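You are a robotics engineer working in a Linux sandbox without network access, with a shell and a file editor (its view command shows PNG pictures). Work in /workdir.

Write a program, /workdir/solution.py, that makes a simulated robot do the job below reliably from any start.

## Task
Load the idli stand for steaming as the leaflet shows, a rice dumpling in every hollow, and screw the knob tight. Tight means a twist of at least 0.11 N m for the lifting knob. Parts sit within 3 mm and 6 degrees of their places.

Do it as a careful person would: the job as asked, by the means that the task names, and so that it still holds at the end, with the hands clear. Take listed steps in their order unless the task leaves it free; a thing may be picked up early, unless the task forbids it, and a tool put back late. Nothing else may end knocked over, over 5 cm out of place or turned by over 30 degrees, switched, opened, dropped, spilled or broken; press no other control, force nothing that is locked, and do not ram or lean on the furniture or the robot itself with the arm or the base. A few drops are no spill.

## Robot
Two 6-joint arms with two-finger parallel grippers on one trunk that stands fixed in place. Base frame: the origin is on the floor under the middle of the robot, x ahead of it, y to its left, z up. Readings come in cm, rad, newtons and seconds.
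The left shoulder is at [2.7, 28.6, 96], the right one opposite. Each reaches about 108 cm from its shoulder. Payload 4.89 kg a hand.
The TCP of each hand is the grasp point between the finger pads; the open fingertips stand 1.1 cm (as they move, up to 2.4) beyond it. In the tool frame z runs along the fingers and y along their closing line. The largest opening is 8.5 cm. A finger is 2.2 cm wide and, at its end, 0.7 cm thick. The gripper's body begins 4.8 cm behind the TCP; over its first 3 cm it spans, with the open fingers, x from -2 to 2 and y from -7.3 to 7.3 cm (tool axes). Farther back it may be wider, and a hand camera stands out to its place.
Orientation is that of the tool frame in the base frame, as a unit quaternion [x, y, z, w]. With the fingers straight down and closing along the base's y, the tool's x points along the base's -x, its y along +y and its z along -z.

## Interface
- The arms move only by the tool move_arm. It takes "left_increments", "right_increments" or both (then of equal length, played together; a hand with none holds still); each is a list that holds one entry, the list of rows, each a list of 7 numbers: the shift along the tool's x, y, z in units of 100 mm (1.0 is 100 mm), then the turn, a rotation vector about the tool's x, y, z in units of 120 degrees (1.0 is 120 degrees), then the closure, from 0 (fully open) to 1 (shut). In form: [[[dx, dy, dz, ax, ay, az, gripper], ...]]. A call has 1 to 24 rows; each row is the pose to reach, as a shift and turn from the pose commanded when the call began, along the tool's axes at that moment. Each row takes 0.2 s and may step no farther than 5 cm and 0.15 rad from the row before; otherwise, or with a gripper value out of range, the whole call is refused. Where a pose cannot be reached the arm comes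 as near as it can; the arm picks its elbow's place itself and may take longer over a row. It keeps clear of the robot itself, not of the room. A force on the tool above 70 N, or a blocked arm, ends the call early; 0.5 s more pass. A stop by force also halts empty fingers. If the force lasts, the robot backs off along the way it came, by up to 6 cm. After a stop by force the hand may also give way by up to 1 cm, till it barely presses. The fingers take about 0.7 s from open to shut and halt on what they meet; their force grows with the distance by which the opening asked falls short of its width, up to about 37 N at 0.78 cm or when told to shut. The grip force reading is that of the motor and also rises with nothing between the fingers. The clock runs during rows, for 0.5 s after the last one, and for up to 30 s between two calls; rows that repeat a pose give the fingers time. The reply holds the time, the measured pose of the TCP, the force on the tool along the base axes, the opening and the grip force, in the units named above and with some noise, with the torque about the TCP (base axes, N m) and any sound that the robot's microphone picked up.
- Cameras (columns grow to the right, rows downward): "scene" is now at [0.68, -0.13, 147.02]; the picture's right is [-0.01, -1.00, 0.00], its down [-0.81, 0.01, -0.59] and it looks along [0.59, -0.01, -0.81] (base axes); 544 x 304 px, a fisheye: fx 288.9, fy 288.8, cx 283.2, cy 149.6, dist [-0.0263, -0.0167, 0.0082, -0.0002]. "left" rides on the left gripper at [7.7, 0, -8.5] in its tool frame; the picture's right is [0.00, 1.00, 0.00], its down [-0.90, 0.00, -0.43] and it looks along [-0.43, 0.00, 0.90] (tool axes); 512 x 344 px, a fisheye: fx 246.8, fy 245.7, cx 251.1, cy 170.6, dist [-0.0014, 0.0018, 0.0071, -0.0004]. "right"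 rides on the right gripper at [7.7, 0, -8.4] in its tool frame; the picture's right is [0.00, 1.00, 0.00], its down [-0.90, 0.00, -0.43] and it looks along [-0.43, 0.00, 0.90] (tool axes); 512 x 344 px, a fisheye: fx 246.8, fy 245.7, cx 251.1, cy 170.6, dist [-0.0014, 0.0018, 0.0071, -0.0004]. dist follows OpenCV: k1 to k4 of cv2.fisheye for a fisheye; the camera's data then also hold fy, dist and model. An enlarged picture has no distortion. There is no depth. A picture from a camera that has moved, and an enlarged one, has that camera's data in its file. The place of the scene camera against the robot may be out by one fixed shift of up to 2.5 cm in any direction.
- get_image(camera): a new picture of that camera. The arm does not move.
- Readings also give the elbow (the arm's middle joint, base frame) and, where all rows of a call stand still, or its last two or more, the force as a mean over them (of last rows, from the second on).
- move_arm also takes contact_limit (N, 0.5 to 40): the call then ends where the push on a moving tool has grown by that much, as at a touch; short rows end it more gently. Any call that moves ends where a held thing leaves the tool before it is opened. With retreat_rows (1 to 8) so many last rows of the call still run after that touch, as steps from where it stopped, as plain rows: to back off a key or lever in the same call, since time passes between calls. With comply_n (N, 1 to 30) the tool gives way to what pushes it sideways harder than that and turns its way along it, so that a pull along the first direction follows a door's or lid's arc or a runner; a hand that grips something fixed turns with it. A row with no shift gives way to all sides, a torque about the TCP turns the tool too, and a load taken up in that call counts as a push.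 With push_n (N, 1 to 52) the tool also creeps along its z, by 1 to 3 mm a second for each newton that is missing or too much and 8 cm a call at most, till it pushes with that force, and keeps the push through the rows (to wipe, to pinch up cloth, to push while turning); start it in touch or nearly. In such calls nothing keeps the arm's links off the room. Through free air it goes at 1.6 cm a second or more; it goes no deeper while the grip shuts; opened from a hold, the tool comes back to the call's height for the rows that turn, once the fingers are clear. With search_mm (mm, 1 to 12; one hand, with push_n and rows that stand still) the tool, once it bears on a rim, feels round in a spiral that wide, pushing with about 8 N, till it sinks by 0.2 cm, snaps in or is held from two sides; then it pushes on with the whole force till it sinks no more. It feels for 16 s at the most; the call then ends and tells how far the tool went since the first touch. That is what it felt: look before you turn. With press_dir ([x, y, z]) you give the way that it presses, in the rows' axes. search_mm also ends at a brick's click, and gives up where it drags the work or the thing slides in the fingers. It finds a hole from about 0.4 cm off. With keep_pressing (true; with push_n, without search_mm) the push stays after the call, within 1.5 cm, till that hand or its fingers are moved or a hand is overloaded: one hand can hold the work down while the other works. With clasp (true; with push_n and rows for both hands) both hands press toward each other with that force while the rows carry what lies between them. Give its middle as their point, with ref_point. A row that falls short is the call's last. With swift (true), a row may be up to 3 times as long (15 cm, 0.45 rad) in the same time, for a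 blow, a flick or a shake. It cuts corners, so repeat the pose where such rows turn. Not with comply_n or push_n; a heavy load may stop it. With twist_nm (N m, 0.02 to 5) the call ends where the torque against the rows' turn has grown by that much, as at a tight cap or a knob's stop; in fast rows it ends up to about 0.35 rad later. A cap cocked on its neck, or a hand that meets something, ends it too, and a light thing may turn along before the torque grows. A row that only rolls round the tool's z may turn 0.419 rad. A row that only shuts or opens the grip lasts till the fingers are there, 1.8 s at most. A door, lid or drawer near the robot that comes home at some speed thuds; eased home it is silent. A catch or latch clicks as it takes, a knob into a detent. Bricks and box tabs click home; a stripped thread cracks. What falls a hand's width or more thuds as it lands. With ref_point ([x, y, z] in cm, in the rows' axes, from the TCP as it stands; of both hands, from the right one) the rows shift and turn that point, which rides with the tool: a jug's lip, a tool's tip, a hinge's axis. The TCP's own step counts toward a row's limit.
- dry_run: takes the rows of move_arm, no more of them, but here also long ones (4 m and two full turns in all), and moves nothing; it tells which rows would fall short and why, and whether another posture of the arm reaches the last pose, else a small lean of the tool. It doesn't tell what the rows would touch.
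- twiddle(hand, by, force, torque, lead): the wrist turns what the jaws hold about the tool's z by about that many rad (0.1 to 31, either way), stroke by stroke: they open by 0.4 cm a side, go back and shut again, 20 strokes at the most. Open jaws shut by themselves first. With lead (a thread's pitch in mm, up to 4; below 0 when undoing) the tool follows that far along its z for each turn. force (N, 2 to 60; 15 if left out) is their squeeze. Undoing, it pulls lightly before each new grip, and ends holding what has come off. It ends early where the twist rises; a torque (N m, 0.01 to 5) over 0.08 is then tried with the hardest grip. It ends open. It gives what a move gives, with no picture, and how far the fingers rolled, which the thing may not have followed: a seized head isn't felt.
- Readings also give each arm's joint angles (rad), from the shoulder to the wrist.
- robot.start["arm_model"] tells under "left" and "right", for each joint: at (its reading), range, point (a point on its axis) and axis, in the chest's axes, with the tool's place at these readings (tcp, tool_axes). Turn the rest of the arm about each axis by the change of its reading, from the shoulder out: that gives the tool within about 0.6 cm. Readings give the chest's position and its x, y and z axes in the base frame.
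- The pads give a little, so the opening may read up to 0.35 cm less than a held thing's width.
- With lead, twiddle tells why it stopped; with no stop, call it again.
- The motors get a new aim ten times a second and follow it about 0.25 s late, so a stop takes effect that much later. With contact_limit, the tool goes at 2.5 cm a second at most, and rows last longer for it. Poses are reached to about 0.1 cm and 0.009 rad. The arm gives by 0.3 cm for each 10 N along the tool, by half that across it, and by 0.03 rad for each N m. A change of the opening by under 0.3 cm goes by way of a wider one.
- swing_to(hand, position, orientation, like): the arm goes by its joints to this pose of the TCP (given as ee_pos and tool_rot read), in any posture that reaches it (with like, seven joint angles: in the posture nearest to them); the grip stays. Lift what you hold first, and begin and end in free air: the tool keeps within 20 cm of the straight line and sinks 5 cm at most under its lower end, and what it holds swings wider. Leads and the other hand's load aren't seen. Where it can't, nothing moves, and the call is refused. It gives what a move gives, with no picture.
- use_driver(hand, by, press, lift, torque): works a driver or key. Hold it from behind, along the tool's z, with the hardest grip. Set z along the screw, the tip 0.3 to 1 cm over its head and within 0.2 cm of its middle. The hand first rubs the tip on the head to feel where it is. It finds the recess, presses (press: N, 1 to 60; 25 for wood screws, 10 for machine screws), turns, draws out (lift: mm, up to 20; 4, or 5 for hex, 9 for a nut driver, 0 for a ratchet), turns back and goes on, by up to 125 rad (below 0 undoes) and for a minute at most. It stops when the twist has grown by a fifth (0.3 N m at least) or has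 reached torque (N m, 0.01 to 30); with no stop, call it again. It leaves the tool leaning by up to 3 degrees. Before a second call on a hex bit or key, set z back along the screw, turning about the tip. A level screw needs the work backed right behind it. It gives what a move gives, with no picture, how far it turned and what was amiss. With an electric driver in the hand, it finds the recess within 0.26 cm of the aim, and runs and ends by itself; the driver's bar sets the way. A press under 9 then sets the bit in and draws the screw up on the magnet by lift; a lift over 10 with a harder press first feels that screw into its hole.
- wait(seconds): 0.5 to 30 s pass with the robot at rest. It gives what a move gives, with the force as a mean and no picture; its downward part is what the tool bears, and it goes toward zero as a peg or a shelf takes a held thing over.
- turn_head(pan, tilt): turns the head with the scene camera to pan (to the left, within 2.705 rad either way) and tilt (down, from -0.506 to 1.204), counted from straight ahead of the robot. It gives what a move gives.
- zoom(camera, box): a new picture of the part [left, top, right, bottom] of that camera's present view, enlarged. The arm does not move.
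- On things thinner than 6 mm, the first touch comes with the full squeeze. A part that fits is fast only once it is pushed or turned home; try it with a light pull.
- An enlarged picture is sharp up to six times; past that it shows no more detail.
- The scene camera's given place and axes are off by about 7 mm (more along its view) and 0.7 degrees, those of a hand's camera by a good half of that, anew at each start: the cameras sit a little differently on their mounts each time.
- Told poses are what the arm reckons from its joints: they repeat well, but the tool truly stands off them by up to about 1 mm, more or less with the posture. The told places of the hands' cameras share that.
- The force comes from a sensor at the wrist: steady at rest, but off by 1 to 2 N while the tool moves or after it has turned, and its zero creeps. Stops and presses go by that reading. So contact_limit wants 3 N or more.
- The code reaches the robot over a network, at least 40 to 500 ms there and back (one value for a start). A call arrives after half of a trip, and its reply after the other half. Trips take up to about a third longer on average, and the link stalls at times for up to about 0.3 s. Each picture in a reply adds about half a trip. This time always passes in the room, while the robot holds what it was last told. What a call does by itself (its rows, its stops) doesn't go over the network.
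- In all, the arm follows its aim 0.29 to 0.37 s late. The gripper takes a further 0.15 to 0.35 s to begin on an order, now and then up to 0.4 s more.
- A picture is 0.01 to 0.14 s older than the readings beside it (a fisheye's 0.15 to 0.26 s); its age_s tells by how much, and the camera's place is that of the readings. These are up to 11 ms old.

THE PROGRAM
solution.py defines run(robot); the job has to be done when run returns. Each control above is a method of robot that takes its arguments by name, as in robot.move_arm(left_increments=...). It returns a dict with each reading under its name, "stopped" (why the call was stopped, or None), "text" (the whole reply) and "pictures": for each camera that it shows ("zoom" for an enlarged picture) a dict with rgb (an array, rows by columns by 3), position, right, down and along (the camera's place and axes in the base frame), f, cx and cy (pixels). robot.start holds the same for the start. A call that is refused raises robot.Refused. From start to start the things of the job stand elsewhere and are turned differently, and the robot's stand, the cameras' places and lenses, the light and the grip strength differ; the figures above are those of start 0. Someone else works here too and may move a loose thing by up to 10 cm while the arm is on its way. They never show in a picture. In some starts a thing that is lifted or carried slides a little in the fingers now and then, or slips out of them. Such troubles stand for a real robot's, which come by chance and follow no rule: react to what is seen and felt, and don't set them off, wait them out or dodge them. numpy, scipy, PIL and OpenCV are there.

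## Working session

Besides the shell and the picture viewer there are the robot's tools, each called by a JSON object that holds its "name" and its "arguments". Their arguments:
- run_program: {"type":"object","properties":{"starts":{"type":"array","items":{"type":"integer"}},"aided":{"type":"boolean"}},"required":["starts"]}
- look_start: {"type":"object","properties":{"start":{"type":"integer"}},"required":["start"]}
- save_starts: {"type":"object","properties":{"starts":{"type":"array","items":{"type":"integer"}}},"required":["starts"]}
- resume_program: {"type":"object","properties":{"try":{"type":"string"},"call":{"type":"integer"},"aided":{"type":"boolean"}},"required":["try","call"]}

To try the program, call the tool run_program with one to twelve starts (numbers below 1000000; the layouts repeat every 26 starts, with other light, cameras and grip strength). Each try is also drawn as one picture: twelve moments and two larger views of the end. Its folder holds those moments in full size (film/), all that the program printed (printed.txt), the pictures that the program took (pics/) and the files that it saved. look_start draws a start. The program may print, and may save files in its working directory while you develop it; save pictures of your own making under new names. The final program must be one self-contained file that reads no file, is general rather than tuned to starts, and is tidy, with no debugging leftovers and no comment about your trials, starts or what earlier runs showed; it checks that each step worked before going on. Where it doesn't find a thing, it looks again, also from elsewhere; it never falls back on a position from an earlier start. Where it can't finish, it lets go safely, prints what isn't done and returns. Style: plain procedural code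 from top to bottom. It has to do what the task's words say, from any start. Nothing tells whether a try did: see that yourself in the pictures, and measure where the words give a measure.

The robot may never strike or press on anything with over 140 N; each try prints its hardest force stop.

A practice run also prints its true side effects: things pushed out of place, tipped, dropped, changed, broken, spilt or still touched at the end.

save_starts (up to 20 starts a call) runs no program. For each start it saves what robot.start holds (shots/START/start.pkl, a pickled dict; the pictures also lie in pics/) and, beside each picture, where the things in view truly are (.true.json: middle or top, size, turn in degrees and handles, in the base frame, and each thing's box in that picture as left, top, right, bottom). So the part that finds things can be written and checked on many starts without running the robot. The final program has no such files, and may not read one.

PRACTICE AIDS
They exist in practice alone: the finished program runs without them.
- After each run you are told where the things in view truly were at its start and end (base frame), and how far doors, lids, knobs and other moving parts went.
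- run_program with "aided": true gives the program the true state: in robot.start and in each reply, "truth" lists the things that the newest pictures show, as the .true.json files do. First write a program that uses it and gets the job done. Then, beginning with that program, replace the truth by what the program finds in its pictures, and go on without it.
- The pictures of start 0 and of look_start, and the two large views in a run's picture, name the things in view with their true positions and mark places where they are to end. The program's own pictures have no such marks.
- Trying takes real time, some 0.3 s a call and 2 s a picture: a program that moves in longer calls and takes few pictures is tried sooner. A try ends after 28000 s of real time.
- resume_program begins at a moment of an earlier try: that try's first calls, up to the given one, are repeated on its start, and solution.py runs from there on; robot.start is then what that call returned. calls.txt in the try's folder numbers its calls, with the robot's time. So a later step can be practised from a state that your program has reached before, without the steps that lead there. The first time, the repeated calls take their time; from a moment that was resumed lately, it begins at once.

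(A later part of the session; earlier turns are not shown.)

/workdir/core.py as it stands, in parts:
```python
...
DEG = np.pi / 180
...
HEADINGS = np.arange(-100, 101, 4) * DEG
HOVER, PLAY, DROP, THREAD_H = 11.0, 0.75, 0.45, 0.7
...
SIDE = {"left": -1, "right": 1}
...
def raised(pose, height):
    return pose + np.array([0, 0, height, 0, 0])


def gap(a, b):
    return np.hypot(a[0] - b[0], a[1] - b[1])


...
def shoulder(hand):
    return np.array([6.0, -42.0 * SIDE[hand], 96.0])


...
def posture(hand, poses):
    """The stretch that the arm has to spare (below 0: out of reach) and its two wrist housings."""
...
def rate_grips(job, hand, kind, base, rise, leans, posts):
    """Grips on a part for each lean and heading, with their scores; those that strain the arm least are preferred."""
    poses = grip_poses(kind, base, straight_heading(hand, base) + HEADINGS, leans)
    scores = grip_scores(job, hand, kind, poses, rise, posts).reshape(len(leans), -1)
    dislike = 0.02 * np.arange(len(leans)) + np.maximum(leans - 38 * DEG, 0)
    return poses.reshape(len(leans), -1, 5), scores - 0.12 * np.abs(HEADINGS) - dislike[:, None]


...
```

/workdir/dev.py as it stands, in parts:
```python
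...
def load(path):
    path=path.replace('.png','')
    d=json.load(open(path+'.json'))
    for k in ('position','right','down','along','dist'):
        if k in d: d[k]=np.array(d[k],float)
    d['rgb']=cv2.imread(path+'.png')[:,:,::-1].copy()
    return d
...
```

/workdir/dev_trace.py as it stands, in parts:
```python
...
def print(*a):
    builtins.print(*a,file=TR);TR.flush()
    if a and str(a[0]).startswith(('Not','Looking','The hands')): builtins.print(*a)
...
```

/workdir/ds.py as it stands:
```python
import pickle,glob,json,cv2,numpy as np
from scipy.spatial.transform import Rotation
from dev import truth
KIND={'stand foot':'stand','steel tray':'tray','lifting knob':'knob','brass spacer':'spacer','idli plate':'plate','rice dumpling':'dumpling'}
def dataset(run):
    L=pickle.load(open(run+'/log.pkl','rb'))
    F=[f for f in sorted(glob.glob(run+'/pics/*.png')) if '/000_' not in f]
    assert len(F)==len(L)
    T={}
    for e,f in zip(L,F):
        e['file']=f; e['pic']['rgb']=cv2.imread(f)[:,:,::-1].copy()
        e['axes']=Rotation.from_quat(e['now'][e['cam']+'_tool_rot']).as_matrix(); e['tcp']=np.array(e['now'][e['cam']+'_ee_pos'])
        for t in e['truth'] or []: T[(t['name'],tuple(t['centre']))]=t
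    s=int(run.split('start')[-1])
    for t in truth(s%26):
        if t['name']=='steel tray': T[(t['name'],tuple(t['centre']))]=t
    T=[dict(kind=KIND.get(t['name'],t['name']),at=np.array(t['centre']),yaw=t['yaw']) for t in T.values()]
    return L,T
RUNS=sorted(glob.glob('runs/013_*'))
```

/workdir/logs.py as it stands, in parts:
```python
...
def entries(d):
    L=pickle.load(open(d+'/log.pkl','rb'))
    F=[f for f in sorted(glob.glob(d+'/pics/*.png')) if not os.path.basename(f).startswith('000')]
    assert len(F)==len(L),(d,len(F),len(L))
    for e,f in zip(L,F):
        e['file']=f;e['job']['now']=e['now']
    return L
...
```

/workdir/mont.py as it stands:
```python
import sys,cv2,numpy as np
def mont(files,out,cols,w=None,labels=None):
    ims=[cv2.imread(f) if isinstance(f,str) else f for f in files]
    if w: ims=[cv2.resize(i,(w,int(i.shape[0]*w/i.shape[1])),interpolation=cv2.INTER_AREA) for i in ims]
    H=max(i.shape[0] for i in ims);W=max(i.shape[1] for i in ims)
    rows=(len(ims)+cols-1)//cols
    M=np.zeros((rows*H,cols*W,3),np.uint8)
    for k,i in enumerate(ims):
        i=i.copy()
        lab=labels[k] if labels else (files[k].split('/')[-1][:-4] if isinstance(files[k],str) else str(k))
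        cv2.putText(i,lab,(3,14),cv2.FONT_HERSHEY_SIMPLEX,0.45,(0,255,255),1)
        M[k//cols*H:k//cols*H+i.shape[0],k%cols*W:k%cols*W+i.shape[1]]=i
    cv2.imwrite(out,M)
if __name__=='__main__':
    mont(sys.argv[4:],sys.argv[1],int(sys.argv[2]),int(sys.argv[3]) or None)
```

```bash
cd /workdir && cat src/g_work.py; cat dev_trace.py dev_slip.py
```

```text
# ---------------------------------------------------------------- handling

def let_go(job, pose):
    """Open the fingers a little and draw the hand straight up to a pose."""
    set_fingers(job, job["hand"], opening_for(job["held"]) - 0.3)
    job["held"] = None
    go(job, job["hand"], [pose])


def take_hold(job, hand, kind, pose):
    """Go down gently to a grip from above it and shut the fingers."""
    job["hand"], start = hand, pose_of(job, hand)
    go(job, hand, [raised(pose, 4)])
    job["held"] = kind
    if not move(job, hand, [pose], step=1, contact_limit=5) or pose_of(job, hand)[2] < pose[2] + 0.25:
        set_fingers(job, hand, GRIP[kind][2] - (0.6 if kind == "dumpling" else 1.5))
    if not holding(job):
        let_go(job, start)
        raise RuntimeError(f"the fingers did not get hold of the {kind}")


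def lower(job, pose, limit=6):
    """Let the load down till it bears on something. Gives how far over the pose that was."""
    move(job, job["hand"], [raised(pose, -0.4)], step=1, contact_limit=limit)
    return pose_of(job, job["hand"])[2] - pose[2]


def choose(job, kind, target, yaw):
    """The two grips, the hand and the thing for the next part; things near the stand go first."""
    things = sorted((thing for thing in job["things"] if thing["kind"] == kind),
                    key=lambda thing: (thing["doubt"], gap(thing["base"], job["stand"])))
    plans = []
    for thing in things:
        for hand in ("left", "right") if kind == "plate" else ("right", "left"):
            turn = None if yaw is None else yaw - thing["yaw"]
            plans.append((*plan_transfer(job, hand, kind, thing, target, turn), hand, thing))
            if plans[-1][0] > 1.45:
                break
        if max(plan[0] for plan in plans) > 1:
            break
    best = max(plans, key=lambda plan: plan[0] / (1 + 8 * plan[-1]["doubt"]), default=[0])
    if best[0] <= 0:
        raise RuntimeError(f"no {kind} was found where a hand can take it")
    return best[1:]


def fetch(job, kind, target, yaw=None):
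    """Pick up a part for a place on the stand. Gives the heading and lean to put it there with."""
    for _ in range(5):
        pick, put, hand, thing = choose(job, kind, target, yaw)
        take_over(job, hand)
        set_fingers(job, hand, opening_for(kind))
        travel(job, hand, raised(pick, HOVER))
        expected = thing["base"]
        if not measure(job, look(job, hand), thing):
            job["missed"][kind].append(expected)
            raise RuntimeError(f"the {kind} is not where it was seen")
        pick = grip_poses(kind, thing["base"], pick[3], pick[4])
        score = grip_scores(job, hand, kind, pick, HOVER, obstacles(job, thing))[0]
        if gap(expected, thing["base"]) < (0.8 if score > 1.2 else 0.2):
            break
    job["missed"][kind].append(thing["base"])
    take_hold(job, hand, kind, pick[0])
    job["missed"][kind].pop()
    job["things"], job["origin"] = [other for other in job["things"] if other is not thing], thing["base"]
    go(job, hand, [raised(pick[0], 5)])
    if yaw is not None:
        put[3] += np.clip(wrap(yaw - thing["yaw"] - put[3] + pick[0, 3], THIRD), -3 * DEG, 3 * DEG)
    return put[3:]


def set_down(job):
    """Put the load back on the table, at the free spot nearest to where it came from."""
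    hand, kind = job["hand"], job["held"]
    take_over(job, hand)
    radius, lean = PLATE_R if kind == "plate" else KNOB_R, pose_of(job, hand)[4:]
    spots = on_support(job, around(job["origin"], 30, 1.5))
    spots = spots[(distances(job, spots, obstacles(job)) > radius + 0.3) & (spots[:, 0] > 60 + radius) & (spots[:, 1] < 38)]
    for spot in sorted(spots, key=lambda spot: gap(spot, job["origin"])):
        poses, scores = rate_grips(job, hand, kind, spot, HOVER, lean, obstacles(job))
        if scores.max() > 0.8:
            pose = poses[0, np.argmax(scores)]
            travel(job, hand, raised(pose, 5))
            if lower(job, pose, 4) < 1.2:
                return let_go(job, raised(pose, HOVER))
            job["things"].append({"kind": "dumpling", "base": spot, "doubt": 1})
            break
    raise RuntimeError(f"the {kind} could not be set down")


def stand_up(job, thing):
    """If a spacer or the knob has fallen over, put it upright on a free spot. Tells whether it was there at all."""
    for _ in range(4):
        axis = examine(job, thing)
        if axis is None or axis[2] > 0.9:
            return axis is not None
        score, hand, pick, put = max((plan_righting(job, hand, thing, axis) for hand in job["axis"]), key=lambda plan: plan[0])
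        if score < -6:
            break
        take_over(job, hand)
        set_fingers(job, hand, opening_for(thing["kind"]))
        travel(job, hand, raised(pick, HOVER))
        take_hold(job, hand, thing["kind"], pick)
        job["origin"] = thing["base"] = on_support(job, put[:3] + 2.3 * axes_of(put)[:, 2])
        go(job, hand, [raised(pick, 6)])
        travel(job, hand, raised(put, 6))
        lower(job, put, 3)
        let_go(job, raised(put, HOVER))
    thing["doubt"] = 2
    return True


def find_rod(job, kind, pose):
    """Lower a part on to the rod, feeling for it where it does not go on at once. Tells whether it reached its seat."""
    hand, short = job["hand"], lower(job, pose)
    if kind == "knob":
        highest = short
        for ahead, aside in DABS[1:3] + DABS:
            if short < max(0.28, highest - 0.28) or not holding(job):
                return holding(job)
            spot = pose + [*(ahead * bearing(pose[3]) + aside * bearing(pose[3] + np.pi / 2)), 0, 0]
            go(job, hand, [raised(pose_of(job, hand), highest + 0.4 - short), raised(spot, highest + 0.4)])
            short = lower(job, spot)
            highest = max(highest, short)
        return False
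    for width in (5, 9):
        if short < 0.6 or not holding(job):
            break
        down = tool_axes(job, hand).T @ [0, 0, -1]
        send(job, hand, [[0] * 6] * 3, push_n=6, search_mm=width, press_dir=down.tolist())
        short = lower(job, np.array([*pose_of(job, hand)[:2], *pose[2:]]))
    return short < 1.2 and holding(job)


def thread(job, kind):
    """Put a plate, a spacer or the knob on the rod."""
    yaw = job["yaw"] if job["plates"] else handy_yaw(job)
    grip = fetch(job, kind, seat(job), yaw if kind == "plate" else None)
    hand, rise = job["hand"], rise_over_rod(kind, seat(job))
    travel(job, hand, raised(grip_poses(kind, seat(job), *grip)[0], rise))
    check_stand(job, look(job, hand))
    pose = grip_poses(kind, seat(job), *grip)[0]
    go(job, hand, [raised(pose, rise - 0.6)])
    if not find_rod(job, kind, pose):
        raise RuntimeError(f"the {kind} did not go on the rod")
    let_go(job, np.array([*pose_of(job, hand)[:2], pose[2] + max(rise, 7), *grip]))
    job["rolled"], pic = 0.0, look(job, hand)
    if not count_if_on_rod(job, pic, kind):
        raise RuntimeError(f"the {kind} is not seen on the rod")
    job["grip"] = grip - [job["yaw"], 0]
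    check_stand(job, pic)


def askew(job):
    """The turn that would bring the top plate's hollows over those below, if it is worth making now."""
    if job["plates"] == job["spacers"] or job["knobs"] or job["turns"] >= 6:
        return 0
    if job["plates"] == 1:
        turn, bearable = wrap(handy_yaw(job) - job["yaw"], THIRD), (20, 35, 60, 60)
    else:
        turn, bearable = wrap(job["below"] - job["yaw"], THIRD), (1.5, 5, 2.5, 2)
    return turn if abs(turn) > bearable[len(job["filled"])] * DEG else 0


def turn_plate(job):
    """Turn the top plate on the rod. Its hub has eight flats; gripping two of them squarely does not disturb it."""
    job["turns"] += 1
    turn, rise = np.clip(askew(job), -30 * DEG, 30 * DEG), max(rise_over_rod("plate", top_plate(job)), 7)
    square, lean, plans = job["grip"][0] + job["yaw"], job["grip"][1], []
    for hand in SIDE:
        straight = straight_heading(hand, job["stand"])
        headings = square + 3 * DEG * (np.round((straight - square) / (3 * DEG)) + np.arange(-32, 33))
        ends = [grip_poses("plate", top_plate(job), headings + part, lean) for part in (0, turn / 2, turn)]
        scores = np.min([grip_scores(job, hand, "plate", poses, rise, obstacles(job)) for poses in ends], 0)
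        dislike = 2 * np.abs(wrap(headings - square, 45 * DEG)) + 0.1 * np.abs(headings - straight)
        scores = np.where(scores > 0, scores + 1 - dislike + 0.3 * (hand == job["hand"]), -1)
        plans.append((scores.max(), hand, headings[np.argmax(scores)]))
    score, hand, heading = max(plans)
    if score < 0:
        return
    take_over(job, hand)
    pick, put = grip_poses("plate", top_plate(job), [heading, heading + turn], lean)
    set_fingers(job, hand, opening_for("plate"))
    travel(job, hand, raised(pick, rise))
    take_hold(job, hand, "plate", pick)
    move(job, hand, along_path([pick, raised(put, 0.1)], 1, 0.04))
    let_go(job, raised(put, rise))
    job["yaw"] += turn
    check_stand(job, look(job, hand))
    job["grip"] = put[3:] - [job["yaw"], 0]


def fill_hollow(job):
    """Lay a dumpling in the empty hollow that is farthest away."""
    nests = hollows_of(top_plate(job), turned(job["yaw"]), NEST_H + DROP)
    number = max({0, 1, 2} - job["filled"], key=lambda number: gap(nests[number], shoulder("right")))
    grip = fetch(job, "dumpling", nests[number])
    hand, rise = job["hand"], rise_over_rod("dumpling", nests[number])
    travel(job, hand, raised(grip_poses("dumpling", nests[number], *grip)[0], rise))
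    nest = hollows_of(*check_stand(job, look(job, hand)), NEST_H + DROP)[number]
    pose = grip_poses("dumpling", nest, *grip)[0]
    go(job, hand, [raised(pose, rise)])
    short = lower(job, raised(pose, 0.4), 4) + 0.4
    if 2 < short < 4 and holding(job):
        job["filled"].add(number)
    if short > 1 or not holding(job):
        raise RuntimeError("the dumpling did not get down to its hollow")
    let_go(job, raised(pose, max(rise, 9)))
    job["filled"].add(number)
    pic = look(job, hand)
    if hollow_scores(pic, *check_stand(job, pic), job["knobs"])[number] < FILLED:
        raise RuntimeError("the dumpling is not seen in its hollow")


def shift_stand(job, spot):
    """Lift the stand by its rod and set it a little nearer, where both arms can work on it."""
    leans, posts, plans = np.array(LEANS["foot"]) * DEG, obstacles(job, "stand"), []
    above = [0, 0, np.clip(seat(job)[2] - TABLE - 10.4, 0, 3.4)]
    for hand in job["axis"]:
        picks, here = rate_grips(job, hand, "foot", job["stand"] + above, 7, leans, posts)
        there = rate_grips(job, hand, "foot", spot + above, 7, leans, posts)[1]
        best = np.unravel_index(np.argmax(np.minimum(here, there)), here.shape)
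        plans.append((np.minimum(here, there)[best], hand, tuple(picks[best][3:])))
    score, hand, grip = max(plans)
    if score <= 0:
        raise RuntimeError("the stand is out of reach")
    take_over(job, hand)
    set_fingers(job, hand, opening_for("foot"))
    travel(job, hand, raised(grip_poses("foot", job["stand"] + above, *grip)[0], 7))
    check_stand(job, look(job, hand))
    pick, put = [grip_poses("foot", base + above, *grip)[0] for base in (job["stand"], spot)]
    swept = job["stand"] + np.linspace(0, 1, 20)[:, None] * (spot - job["stand"])
    lift = 1.0 if distances(job, swept, posts).min() > (PLATE_R if job["plates"] else FOOT_R) + 0.3 else 4.5
    take_hold(job, hand, "foot", pick)
    move(job, hand, [raised(pick, lift), raised(put, lift)], step=0.6)
    if holding(job):
        lower(job, np.array([*pose_of(job, hand)[:2], *put[2:]]))
    stand_is_at(job, job["stand"] + (pose_of(job, hand) - pick)[:3])
    let_go(job, raised(pose_of(job, hand), 7))
    inspect_stand(job, hand)


def twist_after(job, hand, turn):
    """Turn the upright hand a little clockwise and read the twist on it."""
    send(job, hand, [[0, 0, 0, 0, 0, turn / THIRD]] * (3 if turn else 1))
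    return job["now"][hand + "_ft_torque"][2]


def screw_knob(job):
    """Run the knob down its thread, then turn it on in small steps till the mean of the twists read is enough."""
    sunk = [0, 0, 0.1 - min(job["rolled"] * PITCH_MM / (20 * np.pi), THREAD_H)]
    posts = obstacles(job, "knob")
    plans = [(hand, *rate_grips(job, hand, "knob", seat(job) + sunk, 4.5, np.zeros(1), posts)) for hand in SIDE]
    hand, poses, scores = max(plans, key=lambda plan: plan[2].max())
    grip = poses[0, np.argmax(scores), 3:]
    take_over(job, hand)
    job["hand"] = hand
    set_fingers(job, hand, opening_for("knob"))
    travel(job, hand, raised(grip_poses("knob", seat(job) + sunk, *grip)[0], 4.5))
    check_stand(job, look(job, hand))
    if move(job, hand, grip_poses("knob", seat(job) + sunk, *grip), step=1, contact_limit=5):
        raise RuntimeError("the fingers did not get round the knob")
    for _ in range(6):
        job["now"] = job["robot"].twiddle(hand=hand, by=14, force=15, torque=0.07, lead=PITCH_MM)
        job["rolled"] += job["now"]["fingers rolled"]
        seated = "twist" in (job["now"]["stopped"] or "") and job["rolled"] > 25
        if seated:
            break
    set_fingers(job, hand, opening_for("knob"))
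    if not seated:
        raise RuntimeError("the knob did not run down its thread")
    go(job, hand, [np.array([*pose_of(job, hand)[:3], grip[0] + 0.4, 0])])
    zero = np.mean([twist_after(job, hand, 0) for _ in range(4)])
    job["held"], twists = "knob", [0.0] * 4
    set_fingers(job, hand, GRIP["knob"][2] - 1.5)
    while len(twists) < 26 and holding(job) and np.mean(twists[-4:]) < TWIST_AIM:
        twists.append(twist_after(job, hand, 0.04) - zero)
    job["tight"] = np.convolve(twists, np.full(4, 0.25)).max() > TWIST_LEAST
    let_go(job, raised(pose_of(job, hand), 5))
    if not job["tight"]:
        raise RuntimeError("the knob did not come tight")


# ---------------------------------------------------------------- the job

def free_hand(job):
    """Open a hand that has lost its load, and draw it up clear of the rod."""
    hand = job["hand"]
    if job["held"] and not holding(job):
        set_fingers(job, hand, opening_for(job["held"]))
        job["held"] = None
    pose = pose_of(job, hand)
    if pose[2] < TABLE + ROD_H + 7:
        move(job, hand, [raised(pose, TABLE + ROD_H + 7 - pose[2])])


def get_bearings(job):
    """Find the stand and everything loose, at the start and after any setback."""
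    free_hand(job)
    if job["axis"]:
        hands = [hand for hand in ("right", "left") if hand in job["axis"] and not (job["held"] and hand == job["hand"])]
        inspect_stand(job, hands[0])
    else:
        first_look(job)
        calibrate(job, "right")
    if job["held"]:
        set_down(job)
    kind = next_part(job)
    if kind:
        take_stock(job, close_pictures(job))
    if kind in RESTS:
        loose = COUNT[kind] - used(job, kind)
        for thing in job["things"]:
            if thing["kind"] == kind and loose:
                loose -= stand_up(job, thing)


def next_step(job):
    spot, kind = stand_spot(job), next_part(job)
    if kind and gap(spot, job["stand"]) > 0 and job["shifts"] < 4:
        job["shifts"] += 1
        shift_stand(job, spot)
    elif "left" not in job["axis"]:
        calibrate(job, "left")
    elif askew(job):
        turn_plate(job)
    elif kind == "dumpling":
        fill_hollow(job)
    elif kind:
        thread(job, kind)
    else:
        screw_knob(job)


def load_stand(job):
    """Work step by step; after a setback look at everything anew. Gives the last setback if too many come in a row."""
    setbacks, sure, most = 0, False, 0
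    while not job["tight"]:
        try:
            if not sure:
                get_bearings(job)
            sure = True
            next_step(job)
        except (RuntimeError, job["robot"].Refused) as trouble:
            setbacks, sure = setbacks + 1, False
            if setbacks == PATIENCE:
                return trouble
            print(f"Looking again, as {trouble}.")
        done = sum(used(job, kind) for kind in COUNT)
        if done > most:
            setbacks, most = 0, done
    return None


def run(robot):
    job = {"robot": robot, "now": robot.start, "closure": {"left": 0, "right": 0}, "hand": "left", "held": None,
           "mount": {hand: np.zeros(6) for hand in SIDE}, "table": {}, "axis": {},
           "wall": -68.0, "leaflet": None, "tray": None, "things": [], "origin": None,
           "missed": {kind: [] for kind in COUNT},
           "stand": np.array([200, 0, TABLE]), "shifts": 0, "plates": 0, "spacers": 0, "knobs": 0, "filled": set(),
           "yaw": 0.0, "below": 0.0, "turns": 0, "grip": np.array([0, 36 * DEG]), "rolled": 0.0, "tight": False}
    trouble = load_stand(job)
    if trouble:
        missing = ", ".join(f"{COUNT[kind] - used(job, kind)} {kind}" for kind in COUNT if used(job, kind) < COUNT[kind])
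        print(f"Not done, as {trouble}. The knob is not tight. Parts not on the stand: {missing or 'none'}.")
    try:
        if holding(job):
            above = pose_of(job, job["hand"])
            lower(job, raised(above, TABLE + 2 - above[2]), 4)
            let_go(job, above)
        free_hand(job)
        for hand in SIDE:
            travel(job, hand, REST[hand])
    except (RuntimeError, robot.Refused) as trouble:
        print(f"The hands are not back at rest, as {trouble}.")
import pickle,sys,builtins,traceback
TR=open('trace.txt','w')
def print(*a):
    builtins.print(*a,file=TR);TR.flush()
    if a and str(a[0]).startswith(('Not','Looking','The hands')): builtins.print(*a)
LOG=[];TRUTH=[[]]
def _fmt(v):
    if isinstance(v,np.ndarray):
        if v.shape==(5,): return '[%.1f %.1f %.2f h%.0f l%.0f]'%(*v[:3],*(v[3:]/DEG))
        if v.shape==(3,3): return '(yaw %.1f tilt %.1f)'%(yaw_of(v)/DEG,np.arccos(min(v[2,2],1))/DEG)
        return str(np.round(v,2))
    if isinstance(v,(float,np.floating)): return '%.2f'%v
    if isinstance(v,dict) and 'told' in v: return ''
    if isinstance(v,dict): return _fmt(v['base']) if 'base' in v else ''
    if isinstance(v,(tuple,list)): return ' '.join(filter(None,map(_fmt,v)))[:160]
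    if callable(v): return ''
    return str(v).replace('the force on the tool changed by as much as was asked; the commanded pose now l','contact|').split('|')[0][:130]
JOB=[None]
def _trace(name,only=None):
    if name not in globals(): return
    f=globals()[name]
    def g(*a,**k):
        if isinstance(a[0],dict) and 'robot' in a[0]: JOB[0]=a[0]
        r=f(*a,**k)
        if only is None or only(r): print('%6.1f #%d'%(JOB[0]['now']['time'],ROBOT[0].n),name,*(['q%.2f'%QUAL[0]] if name in('measure','check_stand','count_if_on_rod') else []),_fmt([x for x in a if not isinstance(x,list)]),'->',_fmt(r))
        return r
    globals()[name]=g
for n in 'take_stock measure check_stand take_hold lower choose fit_mount count_if_on_rod hollow_scores find_round set_down turn_plate shift_stand twist_after resting_pose examine stand_up'.split(): _trace(n)
_pr=plan_righting
def plan_righting(*a):
    r=_pr(*a);print('   plan_righting',_fmt(r));return r
for n in ('send',): _trace(n,lambda r:r)
_fit=fit
def fit(*a,**k):
    r=_fit(*a,**k);QUAL[0]=r[2];return r
QUAL=[0]
ROBOT=[None]
class Spy:
    def __init__(s,r): s.r=r;s.n=0;s.start=r.start;s.Refused=r.Refused
    def __getattr__(s,name):
        f=getattr(s.r,name)
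        def g(**k):
            r=f(**k);s.n+=1
            if name=='twiddle': print('   twiddle',r['stopped'],r.get('fingers rolled'),r[k['hand']+'_ee_pos'],r[k['hand']+'_ft_torque'],r[k['hand']+'_wrist_force'])
            if r.get('sound') or 'sound' in r['text']: print('   SOUND',[l for l in r['text'].split('\n') if 'sound' in l])
            if name in('get_image','zoom'):
                j=JOB[0];p={a:b for a,b in list(r['pictures'].values())[0].items() if a!='rgb'}
                fr=sys._getframe(2);fr=fr.f_back if fr.f_code.co_name=='view' else fr;T=r.get('truth') or []
                LOG.append(dict(tag=fr.f_code.co_name,n=s.n,cam=k['camera'],pic=p,truth=T,
                    now={a:b for a,b in j['now'].items() if a not in('pictures','text','truth','arm_model')},
                    job=pickle.loads(pickle.dumps({a:b for a,b in j.items() if a not in('robot','now')}))))
                if j['held'] and name=='get_image' and k['camera']==j['hand']:
                    h=k['camera'];P=np.array(j['now'][h+'_ee_pos']);A=tool_axes(j,h);kd=j['held']
                    c=[t for t in T if kd in t['name']]
                    if c:
                        t=min(c,key=lambda t:np.linalg.norm(np.array(t['centre'])-P))
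                        nom=P+A@GRIP[kd][0]+[0,0,dict(plate=1.4,spacer=.95,knob=1.75,dumpling=1.68,foot=7.55)[kd]-GRIP[kd][1]]
                        d=np.array(t['centre'])-nom;hd=pose_of(j,h)[3]
                        print('      held %s: ahead %.2f side %.2f up %.2f tilt %d yaw %d w %.2f'%(kd,d@bearing(hd),d@bearing(hd+np.pi/2),d[2],t['tilt'],t['yaw']-hd/DEG,j['now'][h+'_grip_width']))
                st=[t for t in T if t['name']=='stand foot']
                if st and j['plates'] and name=='get_image':
                    c=np.array(st[0]['centre']);on=[t for t in T if gap(t['centre'],c)<8 and t['centre'][2]>top_plate(j)[2] and t is not st[0]]
                    if on and not j['held']: print('      true:',c[:2],*['| %s r%.1f z%.1f y%d t%d'%(t['name'].split()[1][:2],gap(t['centre'],c),t['centre'][2],t['yaw']-90 if 'plate' in t['name'] else np.degrees(np.arctan2(*(np.array(t['centre'])-c)[1::-1])),t['tilt']) for t in on])
            return r
        return g
_run=run
def run(robot):
    ROBOT[0]=Spy(robot)
    _ls=load_stand
    def ls(job):
        JOB[0]=job
        return _ls(job)
    globals()['load_stand']=ls
    try: _run(ROBOT[0])
    except Exception: builtins.print(traceback.format_exc()[-600:]);print(traceback.format_exc())
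    finally:
        pickle.dump(LOG,open('log.pkl','wb'))
CHANCE={'plate':0.5,'spacer':0.4,'knob':0.5,'dumpling':0.12,'foot':0}
SL={'at':None,'rng':None,'count':{}}
_th=take_hold
def take_hold(job,hand,kind,pose):
    SL['at']=None
    _th(job,hand,kind,pose)
    if SL['rng'] is None: SL['rng']=np.random.default_rng(int(abs(job['stand'][0])*1000))
    key=(kind,used(job,kind) if kind!='foot' else 0)
    if sys._getframe(1).f_code.co_name=='fetch' and SL['rng'].uniform()<CHANCE[kind] and SL['count'].get(key,0)<2:
        SL['at']=job['now']['time']+SL['rng'].uniform(1.5,5.5);SL['count'][key]=SL['count'].get(key,0)+1
_sd=send
def send(job,hand,rows,**o):
    if SL['at'] is None or not job['held'] or hand!=job['hand'] or o: return _sd(job,hand,rows,**o)
    k=max(int((SL['at']-job['now']['time'])/0.2),0)
    if k>=len(rows): return _sd(job,hand,rows,**o)
    SL['at']=None;c=job['closure'][hand];op=1-(GRIP[job['held']][2]+1.0)/8.5
    rows=list(rows)[:k+4];rows+=[rows[-1]]*2
    job['now']=job['robot'].move_arm(**{hand+'_increments':[[[float(v) for v in r]+[float(c if i<k else op)] for i,r in enumerate(rows)]]})
    print('FORCED SLIP',job['held'],_fmt(pose_of(job,hand)),'stand',_fmt(job['stand']));SL['show']=job['held']
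    return _sd(job,hand,[[0]*6]*4) or 'slip'
_ts=take_stock
def take_stock(job,pics):
    _ts(job,pics)
    T={}
    for e in LOG[-8:]:
        for t in e['truth']: T[(t['name'],tuple(t['centre']))]=t
    T=[t for t in T.values() if t['name']!='stand foot' and 'tray' not in t['name']]
    st=job['stand'];odd=[]
    for t in T:
        kd=[k for k in COUNT if k in t['name']]
        if not kd: continue
        kd=kd[0];z=t['centre'][2]-on_support(job,np.array(t['centre'],float))[2]-dict(plate=1.4,spacer=.95,knob=1.75,dumpling=1.68)[kd]
        if gap(t['centre'],st)<(5.5 if kd=='dumpling' else 0.8) and z>1: continue
        known=any(o['kind']==kd and gap(o['base'],t['centre'])<1.2 for o in job['things'])
        if abs(z)>0.3 or (t['tilt']>2 and kd!='dumpling') or not known: odd.append('%s %s tilt %d%s'%(kd,t['centre'],t['tilt'],'' if known else ' UNSEEN'))
    if odd: print('   ODD',odd)
```

```bash
cd /workdir && cat logs.py t_show.py dig.py build.py; ls runs/026_start55 | head -20; grep -n "FORCED\|ODD\|Looking\|Not done" runs/026_start55/trace.txt | cut -c1-260 | head -50
```

```text
import pickle,glob,os,json,numpy as np
from PIL import Image
import core
from core import *
def entries(d):
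    L=pickle.load(open(d+'/log.pkl','rb'))
    F=[f for f in sorted(glob.glob(d+'/pics/*.png')) if not os.path.basename(f).startswith('000')]
    assert len(F)==len(L),(d,len(F),len(L))
    for e,f in zip(L,F):
        e['file']=f;e['job']['now']=e['now']
    return L
def pic_of(e,mount=None):
    j=e['job'];h=e['cam']
    raw=dict(e['pic'],rgb=np.array(Image.open(e['file']).convert('RGB')))
    p=mounted(prepared(raw,tool_axes(j,h)),j['mount'][h] if mount is None else mount)
    return toned(p,j['table'][h]) if h in j['table'] else p
def foot(e):
    s=[t for t in e['truth'] if t['name']=='stand foot'];return s[0] if s else None
def on_stand(e,kind):
    s=foot(e)
    return sorted([t for t in e['truth'] if kind in t['name'] and s and gap(t['centre'],s['centre'])<(1 if kind!='dumpling' else 6)],key=lambda t:t['centre'][2])
import sys
from logs import *
from mont import mont
d=sys.argv[1];ns=[int(a) for a in sys.argv[2:]]
L={e['n']:e for e in entries(d)}
ims=[]
for n in ns:
    e=L[n];im=cv2.imread(e['file']);cv2.putText(im,'%d %s'%(n,e['tag']),(5,18),0,.6,(0,255,0),1);ims.append(im)
mont(ims,'/tmp/show.png',3,512)
import sys,re,glob
for d in sys.argv[1:]:
    print('==',d)
    for l in open(d+'/trace.txt').read().split('\n'):
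        show=False
        m=re.search(r'held (\w+): ahead (\S+) side (\S+) up (\S+) tilt (\d+)',l)
        if m: show=max(abs(float(m[i])) for i in (2,3,4))>0.3 or (int(m[5])>3 and m[1]!='dumpling')
        elif re.search(r' lower .*-> (\S+)$',l): show=float(l.split()[-1])>0.3 or float(l.split()[-1])<(-0.6 if '] 4 ->' in l else -0.3)
        elif ' send ' in l: show='contact' not in l and 'sank' not in l
        elif re.search(r'measure.*False$|SOUND|Not |Looking|FORCED|ODD|Error|File|plan_righting [^-]|set_down',l): show=True
        if show: print(re.sub(r'^ *[\d.]+ #','#',l)[:200])
import sys,glob
parts=[open(f).read().strip('\n') for f in sorted(glob.glob('src/*.py'))]
parts+=[open(f).read().strip('\n') for f in sys.argv[1:]]
open('solution.py','w').write('\n\n\n'.join(parts)+'\n')
open('core.py','w').write('\n\n\n'.join(parts[:len(parts)-len(sys.argv[1:])])+'\n')
calls.txt
film
film.png
log.pkl
pics
printed.txt
solution.py
trace.txt
16:FORCED SLIP plate [77.8 -16.1 94.50 h-18 l36] stand [ 78.34 -16.37  74.  ]
17:Looking again, as the plate slipped out of the fingers.
27:   ODD ['plate [85.8, -11.0, 75.9] tilt 6 UNSEEN']
32:FORCED SLIP plate [77.6 -16.2 94.45 h-16 l36] stand [ 78.29 -16.37  74.  ]
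33:Looking again, as the plate slipped out of the fingers.
43:   ODD ['plate [86.0, -11.1, 76.3] tilt 10 UNSEEN', 'plate [79.9, -5.4, 76.4] tilt 14 UNSEEN']
88:FORCED SLIP dumpling [73.6 -18.8 93.19 h8 l22] stand [ 78.12 -16.94  74.  ]
89:Looking again, as the dumpling slipped out of the fingers.
105:   ODD ['plate [86.0, -11.3, 75.9] tilt 6 UNSEEN', 'plate [78.9, -5.7, 76.5] tilt 13 UNSEEN']
134:FORCED SLIP spacer [80.2 -26.5 93.33 h2 l27] stand [ 78.12 -16.7   74.  ]
135:Looking again, as the spacer slipped out of the fingers.
153:   ODD ['plate [86.0, -11.3, 75.9] tilt 6 UNSEEN', 'spacer [101.9, -30.6, 75.0] tilt 90', 'plate [78.9, -5.7, 76.5] tilt 13 UNSEEN']
168:Looking again, as the fingers did not get hold of the spacer.
186:   ODD ['plate [86.0, -11.3, 75.9] tilt 6 UNSEEN', 'spacer [101.9, -30.6, 75.0] tilt 90', 'plate [78.9, -5.7, 76.5] tilt 13 UNSEEN']
202:Looking again, as the spacer slipped out of the fingers.
220:   ODD ['plate [86.0, -11.3, 75.9] tilt 6 UNSEEN', 'plate [78.9, -5.7, 76.5] tilt 13 UNSEEN']
249:Looking again, as the spacer slipped out of the fingers.
267:   ODD ['plate [86.0, -11.3, 75.9] tilt 6 UNSEEN', 'spacer [103.7, -35.6, 74.9] tilt 180', 'plate [78.9, -5.7, 76.5] tilt 13 UNSEEN']
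297:Looking again, as the stand is not seen where it was.
314:   ODD ['plate [86.0, -11.3, 75.9] tilt 6 UNSEEN', 'spacer [102.3, -35.5, 74.9] tilt 180', 'plate [78.9, -5.7, 76.5] tilt 13 UNSEEN']
343:FORCED SLIP spacer [83.3 -21.2 93.26 h6 l27] stand [ 78.27 -17.    74.  ]
344:Looking again, as the spacer slipped out of the fingers.
362:   ODD ['plate [86.0, -11.3, 75.9] tilt 6 UNSEEN', 'spacer [98.4, -32.9, 75.0] tilt 90', 'plate [78.9, -5.7, 76.5] tilt 13 UNSEEN']
419:Looking again, as no plate was found where a hand can take it.
439:   ODD ['plate [86.0, -10.7, 76.4] tilt 7 UNSEEN', 'plate [78.6, -5.7, 76.6] tilt 13 UNSEEN']
440:Looking again, as no plate was found where a hand can take it.
460:   ODD ['plate [86.0, -10.7, 76.4] tilt 7 UNSEEN', 'plate [78.6, -5.7, 76.6] tilt 13 UNSEEN']
461:Looking again, as no plate was found where a hand can take it.
481:   ODD ['plate [86.0, -10.7, 76.4] tilt 7 UNSEEN', 'plate [78.6, -5.7, 76.6] tilt 13 UNSEEN']
482:Looking again, as no plate was found where a hand can take it.
502:   ODD ['plate [86.0, -10.7, 76.4] tilt 7 UNSEEN', 'plate [78.6, -5.7, 76.6] tilt 13 UNSEEN']
503:Looking again, as no plate was found where a hand can take it.
523:   ODD ['plate [86.0, -10.7, 76.4] tilt 7 UNSEEN', 'plate [78.6, -5.7, 76.6] tilt 13 UNSEEN']
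524:Looking again, as no plate was found where a hand can take it.
544:   ODD ['plate [86.0, -10.7, 76.4] tilt 7 UNSEEN', 'plate [78.6, -5.7, 76.6] tilt 13 UNSEEN']
545:Looking again, as no plate was found where a hand can take it.
565:   ODD ['plate [86.0, -10.7, 76.4] tilt 7 UNSEEN', 'plate [78.6, -5.7, 76.6] tilt 13 UNSEEN']
566:Not done, as no plate was found where a hand can take it. The knob is not tight. Parts not on the stand: 2 plate, 6 dumpling, 1 spacer, 1 knob.
```

```bash
cd /workdir && python3 build.py >/dev/null; cat > /tmp/reach.py <<'EOF'
import sys;sys.path.insert(0,'/workdir')
from core import *
job={'wall':-70,'tray':None,'leaflet':None}
for kind in ('knob','spacer','dumpling','plate'):
  for lean in (30,38,44,50,56,62,68):
    best=0
    for d in np.arange(90,112,0.25):
        base=np.array([6+d,-42,74.])
        p,s=rate_grips(job,'right',kind,base,HOVER,np.array([lean*DEG]),[])
        pp=p[0];sp=np.minimum(posture('right',pp)[0],posture('right',raised(pp,HOVER))[0])
        if s.max()>0: best=d;h=HEADINGS[np.argmax(s)]/DEG
    print(kind,lean,best,h)
EOF
python3 /tmp/reach.py
```

```text
knob 30 102.75 8.0
knob 38 105.25 8.0
knob 44 106.5 8.0
knob 50 107.25 8.0
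knob 56 0 8.0
knob 62 0 8.0
knob 68 0 8.0
spacer 30 102.75 8.0
spacer 38 105.25 8.0
spacer 44 106.5 8.0
spacer 50 107.25 8.0
spacer 56 0 8.0
spacer 62 0 8.0
spacer 68 0 8.0
dumpling 30 103.0 8.0
dumpling 38 105.25 8.0
dumpling 44 106.5 8.0
dumpling 50 107.25 8.0
dumpling 56 0 8.0
dumpling 62 0 8.0
dumpling 68 0 8.0
plate 30 102.5 8.0
plate 38 105.25 8.0
plate 44 106.5 8.0
plate 50 107.5 8.0
plate 56 108.0 8.0
plate 62 0 8.0
plate 68 0 8.0
```

```bash
cd /workdir && cat layouts.py | head -30; python3 - <<'EOF'
import pickle,numpy as np
L=pickle.load(open('lay.pkl','rb'))
print(type(L),len(L));k=list(L)[0] if isinstance(L,dict) else 0
print(str(L[k])[:600])
EOF
```

```text
# all 26 layouts (truth merged from shots and runs)
import pickle,glob,numpy as np
from dev import truth
from ds import KIND
def layout(s):
    T={(t['name'],tuple(t['centre'])):t for t in truth(s)}
    for r in glob.glob('runs/013_*'):
        if int(r.split('start')[-1])%26==s:
            for e in pickle.load(open(r+'/log.pkl','rb')):
                for t in e['truth']: T[(t['name'],tuple(t['centre']))]=t
    return [dict(kind=KIND.get(t['name'],t['name']),at=np.array(t['centre']),yaw=t['yaw']) for t in T.values()]
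<class 'dict'> 26
{'T': [{'kind': 'stand', 'at': array([ 78.2, -12.8,  81.5]), 'yaw': 0.0}, {'kind': 'plate', 'at': array([76.3,  6.4, 75.4]), 'yaw': -96.0}, {'kind': 'dumpling', 'at': array([68.5, -7.2, 75.7]), 'yaw': -178.0}, {'kind': 'dumpling', 'at': array([ 87.9, -57.2,  75.7]), 'yaw': -89.0}, {'kind': 'dumpling', 'at': array([ 91.3, -43.6,  75.7]), 'yaw': -179.0}, {'kind': 'spacer', 'at': array([ 90.1, -15.9,  74.9]), 'yaw': -62.0}, {'kind': 'plate', 'at': array([76.8, 31.4, 75.4]), 'yaw': 23.0}, {'kind': 'dumpling', 'at': array([ 96.3, -23. ,  75.7]), 'yaw': 149.0}, {'kind': 'dumpling', 'at': array([ 82.
```

```bash
cd /workdir && sed -n 14,50p runs/026_start55/trace.txt | cut -c1-170; python3 - <<'EOF'
from logs import *
L=entries('runs/026_start55')
print([(e['n'],e['tag'],e['cam'][0]) for e in L if 60<e['n']<125])
EOF
```

```text
  73.3 #43 measure q0.63 [70.71  1.62 74.  ] -> True
  80.0 #46 take_hold left plate [70.2 2.0 78.06 h-34 l36] -> None
FORCED SLIP plate [77.8 -16.1 94.50 h-18 l36] stand [ 78.34 -16.37  74.  ]
Looking again, as the plate slipped out of the fingers.
  99.2 #54 find_round plate [ 78.46 -16.31  75.6 ] 0.90 -> [ 79.28 -16.85  75.6 ] (yaw 3.7 tilt 0.0) 0.15
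  99.2 #54 count_if_on_rod q0.15 plate -> False
  99.2 #54 find_round foot [ 78.46 -16.31  74.  ] 11 -> [ 78.42 -16.3   74.  ] (yaw 0.0 tilt 0.0) 0.62
  99.2 #54 hollow_scores [ 78.42 -16.3   74.  ] (yaw 0.0 tilt 0.0) 0 -> [ 0.53 -0.03 -0.17]
 102.4 #56 find_round plate [ 78.42 -16.3   75.6 ] 0.90 -> [ 77.91 -15.39  75.6 ] (yaw 65.1 tilt 0.0) 0.16
 102.4 #56 count_if_on_rod q0.16 plate -> False
 102.4 #56 find_round foot [ 78.42 -16.3   74.  ] 11 -> [ 78.41 -16.33  74.  ] (yaw 0.0 tilt 0.0) 0.61
 102.4 #56 hollow_scores [ 78.41 -16.33  74.  ] (yaw 0.0 tilt 0.0) 0 -> [ 0.15 -0.15 -0.18]
 130.1 #73 take_stock  -> None
   ODD ['plate [85.8, -11.0, 75.9] tilt 6 UNSEEN']
 130.1 #73 choose plate [ 78.29 -16.37  75.6 ] -2.80 -> [88.7 3.0 78.06 h-33 l36] [77.7 -16.2 79.66 h-15 l36] left [89.26  2.66 74.  ]
 137.6 #76 find_round plate [89.26  2.66 74.  ] 2 -> [89.27  2.68 74.  ] (yaw 62.7 tilt 0.0) 0.58
 137.6 #76 measure q0.58 [89.27  2.68 74.  ] -> True
 144.0 #79 take_hold left plate [88.7 3.0 78.06 h-33 l36] -> None
FORCED SLIP plate [77.6 -16.2 94.45 h-16 l36] stand [ 78.29 -16.37  74.  ]
Looking again, as the plate slipped out of the fingers.
 162.6 #87 find_round plate [ 78.41 -16.31  75.6 ] 0.90 -> [ 79.46 -16.4   75.6 ] (yaw 105.6 tilt 0.0) 0.11
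 162.6 #87 count_if_on_rod q0.08 plate -> False
 162.6 #87 find_round foot [ 78.41 -16.31  74.  ] 11 -> [ 78.4  -16.33  74.  ] (yaw 0.0 tilt 0.0) 0.54
 162.6 #87 hollow_scores [ 78.4  -16.33  74.  ] (yaw 0.0 tilt 0.0) 0 -> [ 0.49 -0.01 -0.17]
 165.8 #89 find_round plate [ 78.4  -16.33  75.6 ] 0.90 -> [ 79.56 -16.6   75.6 ] (yaw 96.8 tilt 0.0) 0.10
 165.8 #89 count_if_on_rod q0.10 plate -> False
 165.8 #89 find_round foot [ 78.4  -16.33  74.  ] 11 -> [ 78.41 -16.34  74.  ] (yaw 0.0 tilt 0.0) 0.61
 165.8 #89 hollow_scores [ 78.41 -16.34  74.  ] (yaw 0.0 tilt 0.0) 0 -> [ 0.44  0.14 -0.2 ]
 193.6 #106 take_stock  -> None
   ODD ['plate [86.0, -11.1, 76.3] tilt 10 UNSEEN', 'plate [79.9, -5.4, 76.4] tilt 14 UNSEEN']
 193.6 #106 choose plate [ 78.28 -16.39  75.6 ] -2.80 -> [79.0 24.0 78.06 h-16 l36] [77.7 -16.2 79.66 h-19 l36] left [79.57 23.88 74.  ]
 200.4 #109 find_round plate [79.57 23.88 74.  ] 2 -> [79.55 23.82 74.  ] (yaw 80.4 tilt 0.0) 0.64
 200.4 #109 measure q0.64 [79.55 23.82 74.  ] -> True
 206.7 #112 take_hold left plate [78.9 24.0 78.06 h-16 l36] -> None
      held plate: ahead -0.01 side -0.05 up 0.01 tilt 0 yaw 66 w 1.97
 212.1 #115 check_stand q0.23  -> [ 78.34 -16.35  74.  ] (yaw 0.0 tilt 0.0)
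 219.9 #117 send left -> stopped in row 15 (left hand): contact
[(62, 'close_pictures', 'r'), (64, 'close_pictures', 'r'), (67, 'close_pictures', 'l'), (69, 'close_pictures', 'l'), (71, 'close_pictures', 'l'), (73, 'close_pictures', 'l'), (76, 'fetch', 'l'), (87, 'inspect_stand', 'r'), (89, 'inspect_stand', 'r'), (91, 'close_pictures', 'r'), (93, 'close_pictures', 'r'), (95, 'close_pictures', 'r'), (97, 'close_pictures', 'r'), (100, 'close_pictures', 'l'), (102, 'close_pictures', 'l'), (104, 'close_pictures', 'l'), (106, 'close_pictures', 'l'), (109, 'fetch', 'l'), (115, 'thread', 'l'), (124, 'thread', 'l')]
```

```bash
cd /workdir && python3 t_show.py runs/026_start55 56 67 87 89 91 100; python3 - <<'EOF'
import pickle,numpy as np
from core import *
L=pickle.load(open('lay.pkl','rb'))
rng=np.random.default_rng(0)
for kind in ('plate','dumpling','spacer','knob'):
    P=[];D=[]
    for s in L:
        for t in L[s]['T']:
            if t['kind']==kind:
                a=rng.uniform(0,6.283,2000);r=rng.uniform(4,10,2000)
                p=t['at'][:2]+r[:,None]*np.c_[np.cos(a),np.sin(a)]
                d=np.minimum(*[np.linalg.norm(p-shoulder(h)[:2],axis=1) for h in SIDE])
                P.append((d>107).mean());D.append(min(gap(t['at'],shoulder(h)) for h in SIDE))
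    print(kind,np.mean(P),np.round(np.sort(D)[-8:],1))
EOF
```

```text
plate 0.0024743589743589744 [ 96.9  97.1  97.1  97.1  98.   98.4  98.9 100.4]
dumpling 0.004693133047210301 [ 97.7  97.9  99.   99.1  99.1 101.9 102.4 105.9]
spacer 0.008932692307692308 [ 94.5  95.   97.1  97.7  98.4  98.5 100.6 102.7]
knob 0.03236 [ 96.2  96.9  97.2  98.5  98.8 100.6 101.8 105.2]
```

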